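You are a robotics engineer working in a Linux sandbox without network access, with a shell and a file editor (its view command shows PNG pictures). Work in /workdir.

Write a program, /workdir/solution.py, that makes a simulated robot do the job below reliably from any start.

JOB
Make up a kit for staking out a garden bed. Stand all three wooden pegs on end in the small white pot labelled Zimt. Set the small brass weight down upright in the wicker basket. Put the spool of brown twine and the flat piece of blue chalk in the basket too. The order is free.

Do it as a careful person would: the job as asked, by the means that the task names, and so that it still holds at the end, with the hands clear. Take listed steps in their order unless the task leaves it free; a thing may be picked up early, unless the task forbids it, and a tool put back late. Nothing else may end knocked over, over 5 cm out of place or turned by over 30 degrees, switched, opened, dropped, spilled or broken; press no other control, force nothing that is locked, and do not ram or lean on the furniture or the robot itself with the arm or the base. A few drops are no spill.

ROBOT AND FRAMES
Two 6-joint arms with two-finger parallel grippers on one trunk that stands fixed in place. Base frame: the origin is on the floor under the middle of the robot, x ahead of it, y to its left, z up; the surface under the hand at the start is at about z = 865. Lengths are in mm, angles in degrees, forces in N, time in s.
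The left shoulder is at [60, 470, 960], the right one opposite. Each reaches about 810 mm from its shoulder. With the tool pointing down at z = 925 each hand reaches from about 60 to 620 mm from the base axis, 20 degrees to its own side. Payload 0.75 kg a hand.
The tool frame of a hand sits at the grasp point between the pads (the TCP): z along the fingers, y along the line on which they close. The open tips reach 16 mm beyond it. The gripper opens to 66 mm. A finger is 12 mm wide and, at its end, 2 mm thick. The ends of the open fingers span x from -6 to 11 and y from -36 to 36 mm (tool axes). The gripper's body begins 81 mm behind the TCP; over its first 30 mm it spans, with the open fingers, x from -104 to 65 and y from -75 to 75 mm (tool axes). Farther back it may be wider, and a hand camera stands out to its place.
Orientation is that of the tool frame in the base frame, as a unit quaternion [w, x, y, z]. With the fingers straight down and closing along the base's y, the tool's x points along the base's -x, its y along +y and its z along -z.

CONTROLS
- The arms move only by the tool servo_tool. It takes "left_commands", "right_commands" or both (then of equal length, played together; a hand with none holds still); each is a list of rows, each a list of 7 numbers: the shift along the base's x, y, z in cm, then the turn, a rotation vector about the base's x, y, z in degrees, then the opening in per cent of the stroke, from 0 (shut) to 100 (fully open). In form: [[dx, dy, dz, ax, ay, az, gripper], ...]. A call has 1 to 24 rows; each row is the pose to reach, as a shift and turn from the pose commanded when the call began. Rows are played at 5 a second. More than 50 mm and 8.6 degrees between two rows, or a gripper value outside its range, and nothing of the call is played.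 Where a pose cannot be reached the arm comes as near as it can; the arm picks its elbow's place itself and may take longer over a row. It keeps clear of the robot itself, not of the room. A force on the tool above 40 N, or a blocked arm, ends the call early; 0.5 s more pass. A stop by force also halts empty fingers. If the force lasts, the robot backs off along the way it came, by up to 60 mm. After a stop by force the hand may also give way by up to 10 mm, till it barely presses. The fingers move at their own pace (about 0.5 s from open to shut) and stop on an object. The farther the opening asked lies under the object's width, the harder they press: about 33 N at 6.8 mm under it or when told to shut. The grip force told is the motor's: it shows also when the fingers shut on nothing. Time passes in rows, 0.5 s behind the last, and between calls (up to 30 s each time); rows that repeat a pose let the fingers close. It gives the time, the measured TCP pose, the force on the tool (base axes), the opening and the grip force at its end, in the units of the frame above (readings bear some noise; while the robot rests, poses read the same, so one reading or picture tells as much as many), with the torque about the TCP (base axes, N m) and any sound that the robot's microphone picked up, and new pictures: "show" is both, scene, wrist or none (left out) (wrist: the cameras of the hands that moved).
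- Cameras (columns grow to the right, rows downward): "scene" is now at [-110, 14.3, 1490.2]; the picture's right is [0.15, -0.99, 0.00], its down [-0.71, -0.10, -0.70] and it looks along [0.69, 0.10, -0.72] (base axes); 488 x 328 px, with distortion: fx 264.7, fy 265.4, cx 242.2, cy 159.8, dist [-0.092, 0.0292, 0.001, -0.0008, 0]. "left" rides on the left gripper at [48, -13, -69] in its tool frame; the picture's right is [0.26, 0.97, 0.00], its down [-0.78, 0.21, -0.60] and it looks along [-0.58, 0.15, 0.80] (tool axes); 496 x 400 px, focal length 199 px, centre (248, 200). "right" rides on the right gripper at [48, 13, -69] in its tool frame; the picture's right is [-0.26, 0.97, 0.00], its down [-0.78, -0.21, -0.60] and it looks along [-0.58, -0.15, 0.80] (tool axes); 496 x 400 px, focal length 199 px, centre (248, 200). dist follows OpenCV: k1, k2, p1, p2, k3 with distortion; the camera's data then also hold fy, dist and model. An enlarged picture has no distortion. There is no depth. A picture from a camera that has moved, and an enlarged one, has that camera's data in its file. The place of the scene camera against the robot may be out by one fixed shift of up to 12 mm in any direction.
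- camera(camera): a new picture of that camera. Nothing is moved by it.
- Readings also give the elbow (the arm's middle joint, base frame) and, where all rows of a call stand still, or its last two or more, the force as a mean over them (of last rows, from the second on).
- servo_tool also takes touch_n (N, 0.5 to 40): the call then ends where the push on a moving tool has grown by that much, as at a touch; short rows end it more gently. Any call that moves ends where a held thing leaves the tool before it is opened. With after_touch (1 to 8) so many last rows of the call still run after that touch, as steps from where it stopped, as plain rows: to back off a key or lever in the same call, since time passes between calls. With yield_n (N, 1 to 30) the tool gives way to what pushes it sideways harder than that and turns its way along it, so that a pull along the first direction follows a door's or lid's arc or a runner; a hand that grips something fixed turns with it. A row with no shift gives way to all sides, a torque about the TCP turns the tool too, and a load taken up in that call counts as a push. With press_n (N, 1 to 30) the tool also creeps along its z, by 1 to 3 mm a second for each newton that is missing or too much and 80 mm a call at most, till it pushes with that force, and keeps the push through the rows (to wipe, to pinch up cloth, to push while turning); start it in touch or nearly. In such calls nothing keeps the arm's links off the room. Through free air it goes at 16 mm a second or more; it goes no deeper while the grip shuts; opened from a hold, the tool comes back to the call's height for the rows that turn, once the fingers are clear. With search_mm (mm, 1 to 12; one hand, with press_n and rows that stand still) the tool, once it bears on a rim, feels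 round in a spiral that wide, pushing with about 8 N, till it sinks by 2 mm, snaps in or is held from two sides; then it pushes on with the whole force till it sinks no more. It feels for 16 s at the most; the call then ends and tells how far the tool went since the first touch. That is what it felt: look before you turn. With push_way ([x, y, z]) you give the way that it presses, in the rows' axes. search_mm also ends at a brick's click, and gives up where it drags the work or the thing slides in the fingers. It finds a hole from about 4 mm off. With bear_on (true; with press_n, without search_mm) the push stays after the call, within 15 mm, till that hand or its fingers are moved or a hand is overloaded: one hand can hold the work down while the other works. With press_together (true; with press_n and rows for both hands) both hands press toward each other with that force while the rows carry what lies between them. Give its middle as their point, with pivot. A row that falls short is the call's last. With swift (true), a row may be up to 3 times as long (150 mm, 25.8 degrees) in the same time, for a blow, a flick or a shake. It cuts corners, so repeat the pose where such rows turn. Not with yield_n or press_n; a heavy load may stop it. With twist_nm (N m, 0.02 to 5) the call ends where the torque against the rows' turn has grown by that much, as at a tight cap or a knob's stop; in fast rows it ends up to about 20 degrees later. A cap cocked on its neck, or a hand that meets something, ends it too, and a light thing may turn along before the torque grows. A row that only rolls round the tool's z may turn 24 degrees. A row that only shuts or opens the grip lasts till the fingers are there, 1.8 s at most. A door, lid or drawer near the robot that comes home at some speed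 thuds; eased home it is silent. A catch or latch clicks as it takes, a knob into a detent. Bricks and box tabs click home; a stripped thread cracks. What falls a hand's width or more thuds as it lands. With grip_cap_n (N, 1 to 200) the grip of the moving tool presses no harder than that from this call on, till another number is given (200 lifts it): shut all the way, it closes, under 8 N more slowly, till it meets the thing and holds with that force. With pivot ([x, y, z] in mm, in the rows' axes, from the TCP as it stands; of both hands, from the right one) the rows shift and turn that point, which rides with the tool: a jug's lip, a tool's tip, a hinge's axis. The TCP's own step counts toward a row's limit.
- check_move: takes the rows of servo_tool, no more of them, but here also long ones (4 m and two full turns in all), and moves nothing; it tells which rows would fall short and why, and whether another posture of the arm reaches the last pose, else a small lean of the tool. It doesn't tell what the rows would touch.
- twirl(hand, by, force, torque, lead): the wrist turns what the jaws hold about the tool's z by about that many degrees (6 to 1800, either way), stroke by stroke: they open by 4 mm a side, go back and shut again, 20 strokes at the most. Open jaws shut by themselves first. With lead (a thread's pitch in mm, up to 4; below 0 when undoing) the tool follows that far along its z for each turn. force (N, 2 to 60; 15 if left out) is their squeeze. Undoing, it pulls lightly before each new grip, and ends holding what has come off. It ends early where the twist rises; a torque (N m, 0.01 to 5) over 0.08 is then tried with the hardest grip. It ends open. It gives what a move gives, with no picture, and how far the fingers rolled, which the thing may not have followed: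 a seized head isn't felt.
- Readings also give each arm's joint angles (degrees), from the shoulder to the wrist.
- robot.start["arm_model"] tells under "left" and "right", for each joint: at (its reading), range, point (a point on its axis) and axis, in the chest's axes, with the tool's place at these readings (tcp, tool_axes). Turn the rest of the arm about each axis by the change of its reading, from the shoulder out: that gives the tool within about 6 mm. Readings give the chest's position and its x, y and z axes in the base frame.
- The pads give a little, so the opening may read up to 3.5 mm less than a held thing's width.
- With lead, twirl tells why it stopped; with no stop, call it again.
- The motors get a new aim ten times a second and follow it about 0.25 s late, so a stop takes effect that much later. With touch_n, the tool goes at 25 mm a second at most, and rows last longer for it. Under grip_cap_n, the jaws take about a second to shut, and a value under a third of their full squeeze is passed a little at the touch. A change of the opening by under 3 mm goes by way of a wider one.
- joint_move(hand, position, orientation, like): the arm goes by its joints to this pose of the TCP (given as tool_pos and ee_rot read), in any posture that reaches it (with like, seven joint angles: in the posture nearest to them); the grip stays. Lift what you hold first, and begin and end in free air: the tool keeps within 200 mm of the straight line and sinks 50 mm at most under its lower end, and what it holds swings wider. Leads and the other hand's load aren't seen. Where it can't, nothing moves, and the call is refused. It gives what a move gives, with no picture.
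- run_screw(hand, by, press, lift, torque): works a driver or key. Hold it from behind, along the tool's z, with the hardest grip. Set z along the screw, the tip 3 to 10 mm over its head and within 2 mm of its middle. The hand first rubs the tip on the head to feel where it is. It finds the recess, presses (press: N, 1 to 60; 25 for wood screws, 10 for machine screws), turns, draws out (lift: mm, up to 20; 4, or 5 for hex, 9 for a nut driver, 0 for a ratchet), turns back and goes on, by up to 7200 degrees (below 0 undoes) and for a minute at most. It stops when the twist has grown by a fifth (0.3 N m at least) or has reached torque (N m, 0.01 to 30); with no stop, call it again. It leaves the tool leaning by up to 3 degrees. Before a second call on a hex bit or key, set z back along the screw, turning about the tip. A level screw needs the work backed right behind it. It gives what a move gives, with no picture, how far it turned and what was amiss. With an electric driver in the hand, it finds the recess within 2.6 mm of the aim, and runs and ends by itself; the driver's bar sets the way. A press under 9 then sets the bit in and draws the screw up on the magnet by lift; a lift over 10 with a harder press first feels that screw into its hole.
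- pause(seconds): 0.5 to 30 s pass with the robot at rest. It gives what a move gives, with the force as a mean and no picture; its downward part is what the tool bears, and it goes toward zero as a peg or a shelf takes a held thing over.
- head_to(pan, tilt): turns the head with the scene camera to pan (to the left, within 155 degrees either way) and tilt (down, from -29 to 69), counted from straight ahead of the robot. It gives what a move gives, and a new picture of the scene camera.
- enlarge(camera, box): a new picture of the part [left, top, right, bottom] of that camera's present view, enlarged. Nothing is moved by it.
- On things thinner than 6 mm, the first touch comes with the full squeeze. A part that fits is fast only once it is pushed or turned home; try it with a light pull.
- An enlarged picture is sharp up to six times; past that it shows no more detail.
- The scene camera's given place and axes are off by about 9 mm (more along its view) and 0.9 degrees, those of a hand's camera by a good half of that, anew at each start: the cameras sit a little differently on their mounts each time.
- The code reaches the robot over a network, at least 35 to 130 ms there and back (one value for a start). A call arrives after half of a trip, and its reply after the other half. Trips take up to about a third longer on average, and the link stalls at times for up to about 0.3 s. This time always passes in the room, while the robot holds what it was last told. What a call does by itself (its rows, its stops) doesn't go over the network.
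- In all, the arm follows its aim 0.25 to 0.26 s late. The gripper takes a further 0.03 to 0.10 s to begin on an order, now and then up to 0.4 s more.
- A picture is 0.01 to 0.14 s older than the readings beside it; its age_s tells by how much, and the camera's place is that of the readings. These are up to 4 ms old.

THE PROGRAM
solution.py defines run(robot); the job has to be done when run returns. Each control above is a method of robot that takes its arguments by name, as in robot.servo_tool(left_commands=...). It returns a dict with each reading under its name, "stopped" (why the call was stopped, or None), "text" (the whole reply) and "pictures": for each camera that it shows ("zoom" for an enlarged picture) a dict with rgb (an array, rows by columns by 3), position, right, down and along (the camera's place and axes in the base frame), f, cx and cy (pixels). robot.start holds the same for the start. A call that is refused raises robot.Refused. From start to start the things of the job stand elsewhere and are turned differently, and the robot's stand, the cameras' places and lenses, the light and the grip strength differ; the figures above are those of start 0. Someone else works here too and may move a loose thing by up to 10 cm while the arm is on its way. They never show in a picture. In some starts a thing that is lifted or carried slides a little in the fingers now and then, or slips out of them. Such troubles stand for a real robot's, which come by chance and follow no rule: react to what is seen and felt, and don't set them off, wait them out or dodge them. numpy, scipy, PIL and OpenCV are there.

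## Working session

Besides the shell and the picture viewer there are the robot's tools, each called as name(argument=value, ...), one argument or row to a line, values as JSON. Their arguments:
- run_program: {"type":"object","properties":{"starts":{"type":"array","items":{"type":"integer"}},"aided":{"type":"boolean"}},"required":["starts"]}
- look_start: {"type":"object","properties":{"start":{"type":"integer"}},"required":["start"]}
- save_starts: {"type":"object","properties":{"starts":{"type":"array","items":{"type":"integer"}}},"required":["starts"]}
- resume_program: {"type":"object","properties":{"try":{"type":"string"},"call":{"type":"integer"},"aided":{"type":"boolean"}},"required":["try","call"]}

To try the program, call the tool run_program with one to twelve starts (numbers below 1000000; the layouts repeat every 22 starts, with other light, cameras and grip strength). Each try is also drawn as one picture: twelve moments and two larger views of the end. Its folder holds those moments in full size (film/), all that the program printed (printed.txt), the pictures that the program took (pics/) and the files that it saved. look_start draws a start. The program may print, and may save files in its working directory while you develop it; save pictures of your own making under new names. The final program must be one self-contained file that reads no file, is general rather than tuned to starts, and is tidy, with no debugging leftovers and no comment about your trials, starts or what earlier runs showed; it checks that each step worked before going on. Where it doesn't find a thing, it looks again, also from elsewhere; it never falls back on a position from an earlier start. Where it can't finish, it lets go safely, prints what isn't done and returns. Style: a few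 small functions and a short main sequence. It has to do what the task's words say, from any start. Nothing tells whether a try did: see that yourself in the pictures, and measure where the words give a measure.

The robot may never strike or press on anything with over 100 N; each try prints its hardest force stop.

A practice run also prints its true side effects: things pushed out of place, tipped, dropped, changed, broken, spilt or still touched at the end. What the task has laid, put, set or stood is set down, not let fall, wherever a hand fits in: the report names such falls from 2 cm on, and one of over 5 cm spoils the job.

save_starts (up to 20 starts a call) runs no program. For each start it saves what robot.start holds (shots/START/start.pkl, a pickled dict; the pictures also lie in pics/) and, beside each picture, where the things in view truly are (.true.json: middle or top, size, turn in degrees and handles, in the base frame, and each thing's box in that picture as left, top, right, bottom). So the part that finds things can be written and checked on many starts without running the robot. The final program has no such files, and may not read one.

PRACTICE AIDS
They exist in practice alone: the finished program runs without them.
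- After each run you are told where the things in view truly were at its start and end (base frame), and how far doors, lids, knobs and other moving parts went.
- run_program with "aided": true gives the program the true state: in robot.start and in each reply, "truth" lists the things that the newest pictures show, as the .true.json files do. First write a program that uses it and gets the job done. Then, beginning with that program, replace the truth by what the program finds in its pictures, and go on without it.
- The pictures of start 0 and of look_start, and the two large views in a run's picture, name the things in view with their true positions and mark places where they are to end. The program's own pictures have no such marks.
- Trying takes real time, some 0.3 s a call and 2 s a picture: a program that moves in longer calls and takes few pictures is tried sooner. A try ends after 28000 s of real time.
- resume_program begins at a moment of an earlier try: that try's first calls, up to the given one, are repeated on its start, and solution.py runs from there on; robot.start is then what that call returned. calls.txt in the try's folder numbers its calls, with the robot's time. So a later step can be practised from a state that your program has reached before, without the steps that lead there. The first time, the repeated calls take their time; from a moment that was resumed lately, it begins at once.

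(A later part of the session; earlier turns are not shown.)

```bash
cd /workdir && ls && wc -l src/* && cat src/00_head.py src/10_view.py src/20_things.py
```

```text
build.sh
ed.py
kin.py
lib.py
mont.py
old
pics
pv.py
replay.py
runs
shots
show.py
solution.py
src
start0
survey.pkl
syn.py
t1.py
t10.py
t11.py
t12.py
t13.py
t14.py
t15.py
t16.py
t17.py
t18.py
t19.py
t2.py
t20.py
t21.py
t22.py
t23.py
t24.py
t25.py
t3.py
t4.py
t5.py
t6.py
t7.py
t8.py
t9.py
v
   84 src/00_head.py
  196 src/10_view.py
  218 src/20_things.py
  159 src/30_arm.py
  123 src/40_plan.py
  314 src/50_job.py
   34 src/dev.py
   32 src/exp_arm.py
 1160 total
"""Stand three pegs in the pot and put the weight, the spool and the chalk in the basket.

The joint readings are degrees off, so every hand picture is placed by matching
the grain of the counter with the scene camera's view of it.  Things are found by
fitting their outlines to the pictures.  Lengths are in mm, angles in degrees.
"""
from dataclasses import dataclass, replace
from functools import cached_property, lru_cache
from itertools import product

import cv2
import numpy as np
from numpy.linalg import norm
from scipy import ndimage
from scipy.optimize import least_squares, minimize
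from scipy.spatial import cKDTree
from scipy.spatial.transform import Rotation

COUNTER = 865.0
WORKTOP = np.array([[150.0, -640.0], [680.0, 620.0]])
UP = np.array([0.0, 0.0, 1.0])
STROKE = 66.0

# Soft limits of hue, saturation, chroma and value, with the counter taken as grey.
COLOURS = {
    "wood": ((26, 31, 48, 56), (.14, .26, .62, .72), (.12, .24, 8, 9)),
    "shaded wood": ((26, 31, 46, 54), (.2, .36, .72, .82), (.04, .1, 8, 9)),
    "brass": ((10, 16, 52, 60), (.45, .62, 8, 9), (.05, .12, 8, 9)),
    "brass on wicker": ((2, 6, 52, 60), (.6, .7, 8, 9)),
    "blue": ((190, 200, 230, 240), (.18, .32, 8, 9), (.06, .16, 8, 9)),
    "wicker": ((6, 10, 27, 31), (.3, .45, 8, 9), (0, .05, 8, 9)),
    "counter": ((-2, -1, 361, 362), (-2, -1, .25, .4), (-2, -1, 8, 9), (.14, .24, 8, 9)),
}


class Failed(Exception):
    """A step did not work."""


# ---------------------------------------------------------------- geometry

def turn(axes, *angles):
    return Rotation.from_euler(axes, np.squeeze(angles), degrees=True).as_matrix()


def from_rotvec(vector):
    return Rotation.from_rotvec(vector, degrees=True).as_matrix()


def rotvec(matrix):
    return Rotation.from_matrix(matrix).as_rotvec(degrees=True)


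def swing(start, end):
    """The shortest turn that takes one direction to the other."""
    return Rotation.align_vectors([end], [start])[0].as_matrix()


def heading(vector):
    return np.degrees(np.arctan2(vector[1], vector[0]))


def pointing(yaw, pitch=0.0, roll=0.0):
    """Tool axes: fingers down, then swung by pitch toward yaw and by roll to its left."""
    return turn("ZXY", yaw, roll, 180 - pitch)


@dataclass(frozen=True)
class Pose:
    p: np.ndarray
    R: np.ndarray

    def __call__(self, points):
        return np.asarray(points) @ self.R.T + self.p

    def __matmul__(self, other):
        return Pose(self(other.p), self.R @ other.R)

    def inverse(self):
        return Pose(-self.p @ self.R, self.R.T)

    def moved(self, shift, spin=(0, 0, 0)):
        return Pose(self.p + shift, from_rotvec(spin) @ self.R)


# ---------------------------------------------------------------- pictures

@dataclass(frozen=True, eq=False)
class View:
    """A picture with the pose and matrix of its camera, the colour that the counter
    has in it, and the convex bodies that stand in the way."""
    rgb: np.ndarray
    pose: Pose
    K: np.ndarray
    grey: np.ndarray = None
    blockers: tuple = ()

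    @staticmethod
    def of(pic):
        axes = Rotation.from_matrix(np.transpose([pic["right"], pic["down"], pic["along"]]))
        K = np.array([[pic["f"], 0, pic["cx"] - .5], [0, pic["f"], pic["cy"] - .5], [0, 0, 1]])
        return View(np.asarray(pic["rgb"]), Pose(np.array(pic["position"]), axes.as_matrix()), K)

    def pixels(self, points):
        q = (np.asarray(points) - self.pose.p) @ self.pose.R
        return q[..., :2] / np.maximum(q[..., 2:], 3) * self.K[0, 0] + self.K[:2, 2]

    def ground(self, pixels, z=COUNTER):
        rays = np.insert(pixels, 2, 1, axis=-1) @ (self.pose.R @ np.linalg.inv(self.K)).T
        return self.pose.p + rays * (z - self.pose.p[2]) / np.minimum(rays[..., 2:], -1e-3)

    def from_above(self, image, area, z=COUNTER, step=1.0):
        """The image laid on a level plane; columns run along x and rows along y."""
        plane = np.c_[step * np.eye(3)[:, :2], np.r_[area[0], z] - self.pose.p]
        size = tuple(int(s / step) for s in area[1] - area[0])
        return cv2.warpPerspective(image, self.K @ self.pose.R.T @ plane, size,
                                   flags=cv2.WARP_INVERSE_MAP | cv2.INTER_LINEAR)

    def outline(self, points):
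        return cv2.convexHull(self.pixels(points).astype(np.float32))[:, 0]

    def mask(self, bodies):
        mask = np.zeros(self.rgb.shape[:2], np.uint8)
        for points in bodies:
            cv2.fillConvexPoly(mask, np.int32(self.outline(points).round()), 1)
        return mask > 0

    @cached_property
    def balanced(self):
        """The colours as multiples of the counter's."""
        return cv2.GaussianBlur(self.rgb.astype(np.float32), (0, 0), .7) / np.float32(self.grey)

    @cached_property
    def evidence(self):
        """For each colour: 1 where it shows, -1 where it doesn't, 0 where the view is blocked."""
        hue, saturation, value = cv2.split(cv2.cvtColor(self.balanced + .06, cv2.COLOR_RGB2HSV))
        channels = hue, saturation, saturation * value, value
        clear = ~self.mask(self.blockers)
        raw = {name: np.min([np.interp(c, r, [-1, 1, 1, -1]) for c, r in zip(channels, ranges)], axis=0)
               for name, ranges in COLOURS.items()}
        return {name: clear * ndimage.grey_closing(np.float32(e), 5) for name, e in raw.items()}

    @cached_property
    def row_sums(self):
        return {name: np.cumsum(np.pad(e, 1), axis=1) for name, e in self.evidence.items()}

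    @cached_property
    def whiteness(self):
        return np.log(self.balanced.min(axis=2) + .3)


def sample(image, pixels):
    return ndimage.map_coordinates(image, [pixels[..., 1], pixels[..., 0]], order=1, mode="nearest")


def around(point, radius):
    return point[:2] + radius * np.array([[-1.0, -1.0], [1.0, 1.0]])


def enlarged(robot, camera, wide, window):
    """A new picture of one window of a wide view."""
    window = np.clip(window, 0, 2 * wide.rgb.shape[1::-1]).tolist()
    pic = robot.enlarge(camera=camera, box=window)["pictures"]["zoom"]
    return replace(wide, rgb=np.asarray(pic["rgb"]), K=View.of(pic).K)


def close_up(robot, camera, wide, point, radius):
    """A new picture of what lies within radius of a point."""
    size = np.array(wide.rgb.shape[1::-1])
    half = size * np.clip(radius / norm(point - wide.pose.p) * wide.K[0, 0] / size[1], 1 / 12, .49)
    centre = wide.pixels(point).clip(half + 1, size - half - 1)
    return enlarged(robot, camera, wide, [*centre - half, *centre + half])


def stitch(tiles):
    """One view from enlarged parts of the same camera's picture."""
    K = np.array([[950.0, 0, 820], [0, 950, 330], [0, 0, 1]])
    rgb = np.zeros((620, 1640, 3), np.uint8)
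    for tile in tiles:
        cv2.warpAffine(tile.rgb, (K @ np.linalg.inv(tile.K))[:2], rgb.shape[1::-1], rgb,
                       borderMode=cv2.BORDER_TRANSPARENT)
    return replace(tiles[0], rgb=rgb, K=K)


# ---------------------------------------------------------------- calibration

def grain(view, area):
    """Marks of the counter's grain: their places and their descriptors."""
    top = view.from_above(cv2.cvtColor(view.rgb, cv2.COLOR_RGB2GRAY), area)
    keys, descriptors = cv2.SIFT_create(contrastThreshold=.01).detectAndCompute(top, None)
    places = np.reshape([k.pt for k in keys], (-1, 2)) + area[0]
    return np.insert(places, 2, COUNTER, axis=1), descriptors


def match_grain(marks, view):
    """Known marks that a hand's view shows too: their places, and their pixels in it."""
    centre = view.pose.p + 110 * view.pose.R[:, 2]
    near = abs(marks[0] - centre)[:, :2].max(axis=1) < 260
    places, descriptors = grain(view, around(centre, 230))
    pairs = []
    if len(places) > 30 and near.sum() > 30:
        pairs = cv2.BFMatcher().knnMatch(descriptors, marks[1][near], k=2)
        pairs = np.array([(a.queryIdx, a.trainIdx) for a, b in pairs if a.distance < .75 * b.distance])
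    if len(pairs) > 30:
        here, there = places[pairs[:, 0]], marks[0][near][pairs[:, 1]]
        agree = cv2.findHomography(here[:, :2], there[:, :2], cv2.RANSAC, 1.0)[1].ravel() > 0
        if agree.sum() > 30:
            every = 1 + agree.sum() // 400
            return there[agree][::every], view.pixels(here[agree][::every])
    raise Failed("the counter's grain is not in view")


def locate(marks, view):
    """The view with its camera's true pose and the counter's colour."""
    places, pixels = match_grain(marks, view)

    def shifted(x):
        return replace(view, pose=view.pose.moved(x[:3], x[3:]))

    best = least_squares(lambda x: (shifted(x).ground(pixels) - places)[:, :2].ravel(),
                         np.zeros(6), loss="soft_l1", f_scale=.3)
    return replace(shifted(best.x), grey=colour_at(view, pixels))


def colour_at(view, pixels):
    smooth = cv2.blur(view.rgb.astype(np.float32), (9, 9))
    colours = np.transpose([sample(smooth[..., c], pixels) for c in range(3)]) + 1
    level = colours.mean(axis=1, keepdims=True)
    return np.median(colours / level, axis=0) * np.median(level)


def calibrate_scene(scene, hand_views):
    """The scene view, placed so that it and the hands' views agree on the counter's plane,
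    and the colour that the counter has in it under each hand."""
    marks = grain(scene, WORKTOP)
    matches = [match_grain(marks, view) for view in hand_views]

    def shifted(view, x):
        return replace(view, pose=view.pose.moved(x[:3], x[3:]))

    def misfit(x):
        own, *others = x.reshape(-1, 6)
        parts = [own / [9, 9, 9, 1, 1, 1]]
        for view, (places, pixels), other in zip(hand_views, matches, others):
            gap = shifted(view, other).pixels(shifted(scene, own).ground(scene.pixels(places))) - pixels
            fingertips = other[:3] + np.cross(np.radians(other[3:]), 85 * view.pose.R[:, 2])
            parts += [gap.ravel() / .4, fingertips / 3, other[3:] / 5]
        return np.concatenate(parts)

    best = least_squares(misfit, np.zeros(6 + 6 * len(hand_views)))
    return shifted(scene, best.x[:6]), [colour_at(scene, scene.pixels(places)) for places, _ in matches]


def find_corner(light, corner, edges, reach):
    """Where a dark corner with these two edges lies, within reach of a first guess."""
    def contrast(at, edge, other):
        out = np.array([edge[1], -edge[0]]) / norm(edge)
        out *= -1.2 * np.sign(out @ other)
        line = at[:, None] + np.linspace(.1, 1, 16)[:, None] * edge
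        return np.tanh(1.5 * (sample(light, line + out) - sample(light, line - out))).mean(axis=1).clip(0)

    for radius, step in ((reach, 1.0), (1.5, .2)):
        at = corner + np.mgrid[-radius:radius:step, -radius:radius:step].reshape(2, -1).T
        corner = at[np.argmax(contrast(at, *edges) * contrast(at, *edges[::-1]))]
    return corner


def calibrate_mount(view, tool):
    """The pose of a hand's camera in the tool frame, from where it sees the open fingertips."""
    view = replace(view, pose=tool.inverse() @ view.pose)
    light = np.log(ndimage.gaussian_filter(np.float32(view.rgb.max(axis=2)), .7) + 30)
    tips, seen = np.array([[10, -STROKE / 2, 16], [10, STROKE / 2, 16]]), []
    for tip in tips:
        corner, *ends = view.pixels([tip, tip + [-11, 0, 0], tip + [3.3, np.sign(tip[1]) * 9, -18]])
        seen.append(find_corner(light, corner, ends - corner, .22 * view.K[0, 0]))
    best = least_squares(lambda x: (view.pixels(tips - x) - seen).ravel(), np.zeros(3))
    if abs(best.fun).max() > 4:
        raise Failed("the fingertips are not seen clearly")
    return view.pose.moved(best.x)



# ---------------------------------------------------------------- things

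def ring(z, rx, ry=None, count=12):
    angles = np.linspace(0, 2 * np.pi, count, endpoint=False)
    return np.c_[rx * np.cos(angles), (ry or rx) * np.sin(angles), np.full(count, z)]


def lathed(*profile):
    return np.vstack([ring(*section) for section in profile])


def box(xs, ys, zs):
    return np.stack(np.meshgrid(xs, ys, zs), axis=-1).reshape(-1, 3).astype(float)


def rounded_square(z, half):
    points = ring(0, 1, count=48)
    return half * points / norm(points, 8, axis=1, keepdims=True) + z * UP


def cloud(parts, count=400):
    """Points spread through convex parts, most of them near the faces."""
    random = np.random.default_rng(0)
    return np.vstack([random.dirichlet(np.full(len(p), 1.2 / len(p)), count) @ p for p in parts])


@dataclass(frozen=True, eq=False)
class Kind:
    """What a thing looks like: its colours on and off the counter, and convex parts round its middle,
    with its own axis along z. Each rest is a way to lie still: the tilt of that axis and the height
    of the middle. It is pinched at one of the given places along the axis."""
    name: str
    colours: tuple
    parts: tuple
    rests: tuple
    pinches: tuple = (0,)


PEG = Kind("peg", ("wood", "shaded wood"), (lathed((-50, 6), (50, 6)),), ((90, 6),), (-34, 34))
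WEIGHT = Kind("weight", ("brass", "brass on wicker"),
              (lathed((-19, 12), (3, 12), (7, 5)), lathed((9, 5), (14, 6), (19, 3))), ((0, 19), (90, 12)), (-5,))
SPOOL = Kind("spool", ("wood", "wood"), (lathed((-17, 12.7), (17, 12.7)),), ((0, 17), (90, 13)))
CHALK = Kind("chalk", ("blue", "blue"), (box((-3.5, 3.5), (-14.5, 14.5), (-21.5, 21.5)),), ((90, 3.5),))
POT = Kind("pot", (), (np.vstack([rounded_square(-35, 28), rounded_square(35, 28)]),), ((0, 35),))
BASKET = Kind("basket", ("wicker",), (lathed((-51, 97, 87, 40), (48, 138.5, 124, 40)),), ((0, 51),))

POT_FLOOR, BASKET_FLOOR = COUNTER + 4, COUNTER + 6
POT_WALL = np.vstack([rounded_square(z, half) for z in range(-35, 36, 7) for half in (24, 28)])
BASKET_WALL = lathed(*[(z, 118 + .42 * z + out, 106 + .37 * z + out, 100)
                       for z in range(-44, 53, 8) for out in (-6, 3)])


@dataclass(frozen=True, eq=False)
class Thing:
    kind: Kind
    pose: Pose

    @property
    def axis(self):
        return self.pose.R[:, 2]

    @property
    def upright(self):
        return abs(self.axis[2]) > .7

    @property
    def bottom(self):
        return np.vstack(self.parts())[:, 2].min()

    @property
    def colour(self):
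        return self.kind.colours[int(self.bottom > COUNTER + 2)]

    def parts(self, margin=0.0):
        return [self.pose(p * (1 + margin / abs(p).max(axis=0))) for p in self.kind.parts]

    def distance(self, other):
        """How far the farthest bit of this thing lies from the other."""
        return cKDTree(np.vstack(other.parts())).query(np.vstack(self.parts()))[0].max()


def coverage(view, thing):
    """The evidence for the thing's colour, summed over the pixels within its outline."""
    total = 0.0
    for part in thing.parts():
        corners = view.outline(part)
        edges = np.roll(corners, -1, axis=0) - corners
        line = corners[:, None] + np.linspace(.01, .99, 50)[:, None] * edges[:, None]
        total += sample(view.row_sums[thing.colour], line + [.5, 1]).mean(axis=1) @ edges[:, 1]
    return total


def agreement(views, thing):
    """From 0 to 1, how well the thing's colour fills its outline and ends there."""
    hit, miss, on_counter = 0.0, 0.0, thing.bottom < COUNTER + 2
    for view in views:
        own = view.evidence[thing.colour]
        inside, edge, near = (view.mask(thing.parts(margin)) for margin in (0, 2, 11))
        stray = ((own > 0) | (on_counter & (view.evidence["counter"] < 0))) & near & ~edge
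        size = 1 + cv2.contourArea(view.outline(np.vstack(thing.parts())))
        hit += (own[inside] > 0).sum() / size
        miss += ((own[inside] < 0).sum() + stray.sum()) / size
    return hit / max(hit + miss, .6)


def fit(views, thing, ways=np.eye(6)[[0, 1, 5]]):
    """The thing, moved by a mix of the given ways (shift and spin) to where it fits best."""
    sizes = [1 + cv2.contourArea(view.outline(thing.parts()[0])) for view in views]

    def moved(x):
        return replace(thing, pose=thing.pose.moved(*np.split(x @ ways, 2)))

    def cost(x):
        trial = moved(x)
        return 1e-4 * x @ x - sum(coverage(view, trial) / size for view, size in zip(views, sizes))

    x = np.zeros(len(ways))
    for spread in (4, 1.5):
        start = x + spread * np.eye(len(x) + 1, len(x), -1)
        x = minimize(cost, x, method="Nelder-Mead", options=dict(initial_simplex=start, xatol=.1, fatol=1e-3)).x
    return moved(x)


def peaks(maps, area, step, count):
    """The highest local peaks of a stack of score maps, as (place, index of the map)."""
    best = np.max(maps, axis=0)
    rows, columns = np.nonzero((best == ndimage.maximum_filter(best, 9)) & (best > .02))
    order = np.argsort(-best[rows, columns])[:count]
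    return [(area[0] + step * np.array([c, r]), np.argmax([m[r, c] for m in maps]))
            for r, c in zip(rows[order], columns[order])]


def candidates(kind, rest, views, area, floor):
    """Likely poses of a thing in one rest, from its footprint's match with the views."""
    step, z, colour = 2.0, floor + rest[1], kind.colours[floor > COUNTER]
    top = np.mean([v.from_above(v.evidence[colour].clip(0), area, z, step) for v in views], axis=0)
    turns = [turn("ZY", yaw, rest[0]) for yaw in range(0, 180, 10 if rest[0] else 30)]
    half, maps = int(norm(kind.parts[0], axis=1).max() / step) + 5, []
    for R in turns:
        kernel = np.zeros((2 * half + 1,) * 2, np.float32)
        for margin, weight in ((6, -1), (0, 1)):
            corners = Thing(kind, Pose(np.zeros(3), R)).parts(margin)[0][:, :2] / step + half
            cv2.fillConvexPoly(kernel, cv2.convexHull(np.int32(corners.round())), weight)
        maps.append(cv2.filter2D(top, -1, kernel / (kernel > 0).sum(), borderType=cv2.BORDER_CONSTANT))
    flips = (0, 180) if kind is WEIGHT and rest[0] else (0,)
    return [Thing(kind, Pose(np.r_[place, z], turn("Z", flip) @ turns[i]))
            for place, i in peaks(maps, area, step, 8) for flip in flips]


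def find(kind, views, area, floor=COUNTER, least=.6):
    """All things of that kind that the views show in the area, the best match first."""
    fitted = [fit(views, thing) for rest in kind.rests for thing in candidates(kind, rest, views, area, floor)]
    scores, found = [agreement(views, thing) + .04 * thing.upright for thing in fitted], []
    for score, thing in sorted(zip(scores, fitted), key=lambda pair: -pair[0]):
        if score > least and all(norm(thing.pose.p - other.pose.p) > (10 if kind is PEG else 25) for other in found):
            found.append(thing)
            note("found", kind.name, thing.pose.p, thing.axis, round(score, 2))
    return found


def pot_contrast(view, places, yaw):
    """How clearly a white square rim shows round each of these places."""
    inner, rim, outer = (sample(view.whiteness, view.pixels(places[:, None] + rounded_square(34.5, half) @ turn("Z", -yaw)))
                         for half in (22.5, 26, 29.5))
    return (np.tanh(4 * (rim - inner)) + np.tanh(4 * (rim - outer))).mean(axis=1) / 2


def find_pot(view, area):
    """The pot, known by its rim, in a list; that is empty where the view shows none in the area."""
    z, step = COUNTER + 35, 1.5
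    top = view.from_above(view.whiteness, area, z + 34.5, step)
    top = np.tanh(4 * (top - cv2.GaussianBlur(top, (0, 0), 3)))
    yaws, maps = np.arange(0, 90, 6), []
    for yaw in yaws:
        corners = (rounded_square(0, 26) @ turn("Z", -yaw))[:, :2] / step + 25
        kernel = cv2.polylines(np.zeros((51, 51), np.float32), [np.int32(corners.round())], True, 1)
        maps.append(cv2.filter2D(top, -1, kernel / kernel.sum(), borderType=cv2.BORDER_CONSTANT))
    best, found = .3, []
    for place, i in peaks(maps, area, step, 8):
        places = np.r_[place, z] + box(np.arange(-2.5, 2.6, .5), np.arange(-2.5, 2.6, .5), [0])
        for yaw in yaws[i] + np.arange(-6, 6.1, 1.5):
            contrast = pot_contrast(view, places, yaw)
            if contrast.max() > best:
                best, found = contrast.max(), [Thing(POT, Pose(places[contrast.argmax()], turn("Z", yaw)))]
    note("pot", found and found[0].pose.p, round(best, 2))
    return found


def find_held_peg(views, guess):
    """The peg that hangs in a hand, near where it is guessed to be."""
    ways = np.diag([1, 1, 1, 1.2, 1.2, 0])[:5]
    trials = [replace(guess, pose=guess.pose.moved(shift)) for shift in (np.zeros(3), *ring(0, 12, count=4))]
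    peg = max((fit(views, trial, ways) for trial in trials), key=lambda peg: agreement(views, peg) - peg.distance(guess) / 300)
    note("held peg", peg.pose.p, peg.pose.p - guess.pose.p, rotvec(peg.pose.R @ guess.pose.R.T), [round(agreement([v], peg), 2) for v in views])
    if min(agreement([view], peg) for view in views) < .2:
        raise Failed("the peg is not seen in the hand")
    return peg


def pegs_in(pot, top, side):
    """The pegs that stand in the pot, from a view into it and one of their upper ends."""
    spots = box(np.linspace(-18, 18, 11), np.linspace(-18, 18, 11), [0])
    feet, necks = (pot.pose(ends + z * UP) for ends, z in zip(np.swapaxes(list(product(spots, spots)), 0, 1), (-31, 35)))
    axes = (necks - feet) / norm(necks - feet, axis=1, keepdims=True)
    points = (feet + np.linspace(98, 14, 15)[:, None, None] * axes)[:, None] + ring(0, 3.5, count=6)[:, None]
    lengths, pegs = norm(top.ground(top.pixels(points[0, 0])) - feet, axis=1), []
    while len(pegs) < 3:
        known = [part for peg in pegs for part in peg.parts(1.5)]
        scores = sum(sample(view.evidence["shaded wood"] * ~view.mask(known), view.pixels(points[:rows])).mean(axis=(0, 1))
                     for view, rows in ((top, 15), (side, 5)))
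        best = np.argmax(scores * (1 + lengths / 200))
        note("in pot", scores[best], feet[best] + 51 * axes[best], 10 * axes[best])
        if scores[best] < .45:
            break
        pegs.append(Thing(PEG, Pose(feet[best] + 51 * axes[best], swing(UP, axes[best]))))
    return pegs
```

```bash
cd /workdir && cat src/30_arm.py src/40_plan.py
```

```text
# ---------------------------------------------------------------- arms

LINK, WRIST = 303.0, 200.0
# Of the shoulder and the elbow: friction in N mm going down and up, and give in degrees per N mm.
SINKING, RISING, GIVE = np.array([-1800, -1900]), np.array([2600, 2200]), np.array([3.7e-4, 1.7e-4])
BODY_PARTS = [box((-35, 25), (-75, 75), (-115, -81)), box((-35, 35), (-45, 45), (-240, -62)),
              box((-104, -35), (-25, 25), (-135, -88)), box((35, 65), (-25, 25), (-100, -60))]


def finger_parts(opening):
    """Convex parts of both fingers in the tool frame."""
    sections = ((16, -2, 10, 0, 2), (-22, -20, 17, 4, 19), (-32, -25, 27, 5, 23), (-62, -28, 29, 5, 27))
    slices = [[box((x0, x1), side * (opening / 2 + np.array([y0, y1])), [z]) for z, x0, x1, y0, y1 in sections]
              for side in (-1, 1)]
    return [np.vstack(part) for finger in slices for part in (finger[:2], finger[1:])]


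def excess(value, low, high):
    return max(low - value, value - high, 0)


class Hand:
    """One arm with its gripper and camera. error is the shift and spin from the read pose to the true one,
    way_out the pose from which it last went down, and origin the pose in which it took what it holds."""

    def __init__(self, robot, name, side):
        self.robot, self.name, self.reply = robot, name, robot.start
        self.shoulder = np.array([60.0, 470 * side, 960])
        self.home = Pose(np.array([270.0, 300 * side, 1170]), pointing(0, 12))
        self.error, self.opening = np.zeros((2, 3)), STROKE
        self.mount = self.grey = self.way_out = self.origin = None

    def read(self, what):
        return np.array(self.reply[f"{self.name}_{what}"])

    @property
    def reading(self):
        return Pose(self.read("tool_pos"), Rotation.from_quat(np.roll(self.read("ee_rot"), -1)).as_matrix())

    @property
    def pose(self):
        return self.reading.moved(*self.error)

    @property
    def holding(self):
        return self.opening == 0 and self.read("grip_width") > 4

    def parts(self):
        return tuple(map(self.pose, finger_parts(self.read("grip_width")) + BODY_PARTS))

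    def joints(self, pose):
        """The arm's heading, shoulder and elbow and the wrist's roll, bend and twist for a pose of the tool."""
        reach = pose([0, 0, -WRIST]) - self.shoulder
        rise, fold = np.degrees([np.arcsin(reach[2] / norm(reach)), np.arccos(min(norm(reach) / LINK / 2, 1))])
        x, y, z = pose.R.T @ turn("ZY", heading(reach), fold - rise)
        wrist = np.arctan2(z[1], -z[2]), np.arctan2(norm(z[1:]), z[0]), np.arctan2(y[0], -x[0])
        return np.array([heading(reach), -rise - fold, 2 * fold, *np.degrees(wrist)])

    def tool_at(self, joints):
        upper, fore = turn("ZY", *joints[:2]), turn("ZY", joints[0], joints[1] + joints[2])
        R = fore @ turn("XYX", *joints[3:]) @ turn("Y", 90)
        return Pose(self.shoulder + LINK * (upper + fore)[:, 0] + WRIST * R[:, 2], R)

    def torques(self):
        """What the shoulder and the elbow feel: their friction and any push on the tool."""
        yaw, shoulder, elbow = self.joints(self.reading)[:3]
        upper, fore = turn("ZY", yaw, shoulder), turn("ZY", yaw, shoulder + elbow)
        return LINK * np.cross([(upper + fore)[:, 0], fore[:, 0]], self.read("contact_force")) @ fore[:, 1]

    def strain(self, pose):
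        """0 for a comfortable pose, and about 25 at the limit of a joint."""
        reach, (roll, bend, twist) = pose([0, 0, -WRIST]) - self.shoulder, self.joints(pose)[3:]
        return sum(e ** 2 for e in (excess(norm(reach), 190, 530) / 11, excess(norm(reach[:2]), 140, 999) / 16,
                                    excess(roll, -135, 135) / 5, excess(twist, -135, 135) / 5,
                                    excess(bend, 38, 103) / 4))

    def path(self, goal, stride, arch):
        """Joint angles from here to the goal; the wrist's joints turn evenly, so none meets its limit."""
        start, goal = self.reading, goal.moved(*-self.error)
        first, last = self.joints(start), self.joints(goal)
        shares = np.linspace(0, 1, 2 + int(max((norm(goal.p - start.p) + 2 * arch) / stride, abs(last - first).sum() / 8)))
        return [self.joints(Pose(start.p + share * (goal.p - start.p) + arch * np.sin(np.pi * share) * UP,
                                 self.tool_at(first + share * (last - first)).R)) for share in shares]

    def commands(self, path):
        """The poses to ask for so that the soft joints, held back by friction, follow the path."""
        def command(joints, torques):
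            return self.tool_at(joints - np.r_[0, GIVE * torques + .4, 0, 0, 0])

        torques = self.torques()
        yield command(path[0], torques)
        for here, there in zip(path, path[1:]):
            step, before = (there - here)[1:3], torques
            torques = np.select([step > .03, step < -.03], [before.clip(None, SINKING), before.clip(RISING)], before)
            if abs(torques - before).max() > 1000:
                yield command(here, torques)
            yield command(there, torques)

    def play(self, poses):
        """Play the poses after the first as rows."""
        held = self.holding
        for i in range(0, len(poses) - 1, 24):
            rows = [[*(pose.p - poses[i].p) / 10, *rotvec(pose.R @ poses[i].R.T), 100 * self.opening / STROKE]
                    for pose in poses[i + 1:i + 25]]
            self.reply = self.robot.servo_tool(**{f"{self.name}_commands": np.array(rows).tolist()})
            if held and not self.holding:
                raise Failed(f"the {self.name} hand has lost what it held")
            if self.reply["stopped"]:
                raise Failed(f"the {self.name} arm was stopped: {self.reply['stopped']}")

    def move(self, goal, stride, arch=0):
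        self.play(list(self.commands(self.path(goal, stride, arch))))

    def travel(self, goal, within=8):
        """Go to the goal through free air."""
        self.reply = self.robot.pause(seconds=.5)
        for _ in range(3):
            if norm(self.pose.p - goal.p) > within or norm(rotvec(self.pose.R @ goal.R.T)) > within / 2:
                self.move(goal, 25 if self.holding else 35, min(32, norm(goal.p[:2] - self.pose.p[:2]) // 30 * 8))
        if norm(self.pose.p - goal.p) > 25:
            raise Failed(f"the {self.name} hand does not get there")

    def lower(self, goal, step=10):
        """Feel the way down to the goal. Tells how far above it something was in the way."""
        self.way_out = self.way_out or self.pose
        way = self.pose.p - goal.p
        height = way[2]
        while height > 1.5:
            before, drop = height, min(height, step)
            self.move(goal.moved(way * max(0, (height - drop) / way[2])), step / 2)
            height = self.pose.p[2] - goal.p[2]
            if before - height < drop / 3 or self.torques()[0] < 2.5 * SINKING[0]:
                break
        return height

    def rise(self):
        goal, self.way_out = self.way_out, None
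        if goal:
            self.move(goal, 12)

    def grip(self, opening):
        self.opening = min(opening, STROKE)
        self.play([self.reading] * 4)

    def look(self, marks):
        """A wide picture. Where it shows the counter, the hand's true pose is taken from it."""
        self.reply = self.robot.pause(seconds=.5)
        pic = self.robot.camera(camera=self.name)["pictures"][self.name]
        view = replace(View.of(pic), pose=self.pose @ self.mount, grey=self.grey)
        try:
            view = locate(marks, view)
        except Failed:
            note("no grain")
        true, self.grey = view.pose @ self.mount.inverse(), view.grey
        self.error = np.array([true.p - self.reading.p, rotvec(true.R @ self.reading.R.T)])
        note("look", self.name, true.p, *self.error)
        return replace(view, blockers=self.parts()[:4])


# ---------------------------------------------------------------- planning

LIFT = 125.0
PINCH = np.array([4.0, 0, 11])


def above(tool, height):
    """The tool's pose on its way in: back along a steep tool's lean, straight over a flat one."""
    lean = tool.R[:, 2] * [1, 1, 0]
    return tool.moved(height * (UP - (lean / 2 if norm(lean) < .72 else 0)))


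def holds(thing, pitches):
    """Poses of the tool in the thing's frame that pinch it with the fingertips just off the ground,
    each with a cost for its lean."""
    flat = thing.kind is CHALK
    sides = (0,) if thing.upright else range(0, 360, 90 if flat else 180)
    for pinch, side, pitch, roll in product(thing.kind.pinches, sides, pitches, (0,) if flat else (0, -12, 12)):
        R = pointing(heading(thing.pose.R[:, 1]) - 90 + side, pitch, roll)
        tool = Pose(thing.pose([0, 0, pinch]) - R @ PINCH, R)
        tips = tool(box((-2, 10), (-12, 12), [16]))[:, 2].min()
        yield thing.pose.inverse() @ tool.moved(max(0, thing.bottom + .5 - tips) * UP), (pitch / 20) ** 2 + (roll / 4) ** 2


def width(kind, hold):
    """How wide a thing is between the fingers."""
    return round(np.ptp(np.vstack(kind.parts) @ hold.R[:, 1]))


@lru_cache
def bodies(kind, opening):
    """Search trees of the gripper and of the thing that it holds."""
    return cKDTree(cloud(finger_parts(opening) + BODY_PARTS, 1500)), cKDTree(cloud(kind.parts))


def gap(tree, pose, obstacles):
    return tree.query(pose.inverse()(obstacles), distance_upper_bound=20)[0].min(initial=20)


def cheapest(work, hand, kind, hold, options, limit=np.inf):
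    """Of these (cost, pose) of a held thing, the best once strain and lack of room are counted in."""
    if not options:
        return limit, None
    gripper, body = bodies(kind, width(kind, hold) + 12)
    best, obstacles = (limit, None), work.obstacles(options[0][1].p)
    strains = [hand.strain(pose @ hold) + hand.strain(above(pose @ hold, LIFT)) for _, pose in options]
    for strain, (cost, pose) in sorted(zip(strains, options), key=lambda pair: pair[0] + pair[1][0]):
        cost += strain if strain < 40 else np.inf
        for tool in (above(pose @ hold, height) for height in (0, LIFT / 3, LIFT * 2 / 3) if cost < best[0]):
            room, own_room = gap(gripper, tool, obstacles), gap(body, tool @ hold.inverse(), obstacles)
            room = min(room, tool(np.vstack(BODY_PARTS))[:, 2].min() - COUNTER - 6)
            cost += (20 / room) ** 2 + (12 / (own_room + 2)) ** 2 if room > 2.5 else np.inf
            cost += 5 * work.trespass(tool(gripper.data[::10]))
        best = min(best, (cost, pose), key=lambda option: option[0])
    return best


def far_first(targets, hold):
    """The targets that the fingers point down at, with a cost that keeps the middle and the near side
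    free for later, and a level gripper from between the head and what it holds."""
    middle, options = np.mean([target.p for target in targets], axis=0), []
    for target in targets:
        out, along = target.p - middle, target.R @ hold.R[:, 2]
        hiding = excess(along[:2] @ middle[:2] / norm(middle[:2]), -1, .3) * (along[2] > -.7)
        if along[2] < -.15:
            options.append((9 - norm(out) / 8 - 3 * np.tanh(out @ along / 15) + 60 * hiding, target))
    return options


def swivelled(thing, hold):
    """Poses that the thing takes as fingers close on it from other sides, each with its cost."""
    pinch = (thing.pose @ hold)(PINCH)
    spins = range(0, 360, 15) if thing.upright else (0, -12, 12, -24, 24)
    return [(0 if thing.upright else abs(spin) / 3, Pose(pinch, turn("Z", spin)) @ thing.pose.moved(-pinch)) for spin in spins]


def plan(work, hand, thing, targets):
    """The grasp that suits both the thing's place and one of its targets:
    the tool's pose in the base frame and in the thing's."""
    erect = abs(targets[0].R[2, 2]) > .7 and not thing.upright
    options = []
    for hold, lean in holds(thing, (-40, -30, -20, 20, 30, 40) if erect else (-30, -15, 0, 15, 25, 40)):
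        cost, start = cheapest(work, hand, thing.kind, hold, swivelled(thing, hold))
        options.append((lean + cost, hold, start))
    best, grasp = np.inf, None
    for cost, hold, start in sorted(options, key=lambda option: option[0]):
        if cost < best:
            place, target = cheapest(work, hand, thing.kind, hold, far_first(targets, hold), best - cost)
            if target:
                best, grasp = cost + place, (start @ hold, hold)
                said = (round(cost, 1), round(place, 1), hold.p, grasp[0].R[:, 2] * 10, round(rotvec(start.R @ thing.pose.R.T)[2]), hand.joints(grasp[0])[3:].round(), hand.joints(target @ hold)[3:].round())
    if grasp is None:
        raise Failed(f"there is no way to take the {thing.kind.name}")
    note("plan", *said)
    return grasp


def choose(work, hand, kind, hold, targets):
    """The best of the targets for a thing that is held so."""
    cost, target = cheapest(work, hand, kind, hold, far_first(targets, hold))
    if target is None:
        raise Failed(f"there is no room for the {kind.name}")
    note("choose", cost, target.p, 10 * (target @ hold).R[:, 2], hand.joints(target @ hold)[3:].round())
    return target


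def basket_targets(basket, thing):
    """Poses on the basket's floor, turned any way round: the weight upright, the rest as they lie."""
    rest = Thing(thing.kind, Pose(np.zeros(3), np.eye(3) if thing.kind is WEIGHT else thing.pose.R))
    places = basket.pose(lathed((0, 46, 42), (0, 22, 20, 6)) + (BASKET_FLOOR - rest.bottom - basket.pose.p[2]) * UP)
    return [Pose(place, turn("Z", yaw) @ rest.pose.R) for yaw in range(0, 360, 15) for place in places]


def pot_targets(pot):
    """Poses of a peg, either end down, that leans a little toward a corner of the pot."""
    targets = []
    for out in ring(0, 1, count=4) @ (pot.pose.R @ turn("Z", 45)).T:
        lean = from_rotvec(5 * np.cross(UP, out))
        middle = np.r_[pot.pose.p[:2], POT_FLOOR] + 12 * out + lean @ (51 * UP)
        targets += [Pose(middle, lean @ turn("ZY", yaw, flip)) for yaw in range(0, 360, 15) for flip in (0, 180)]
    return targets
```

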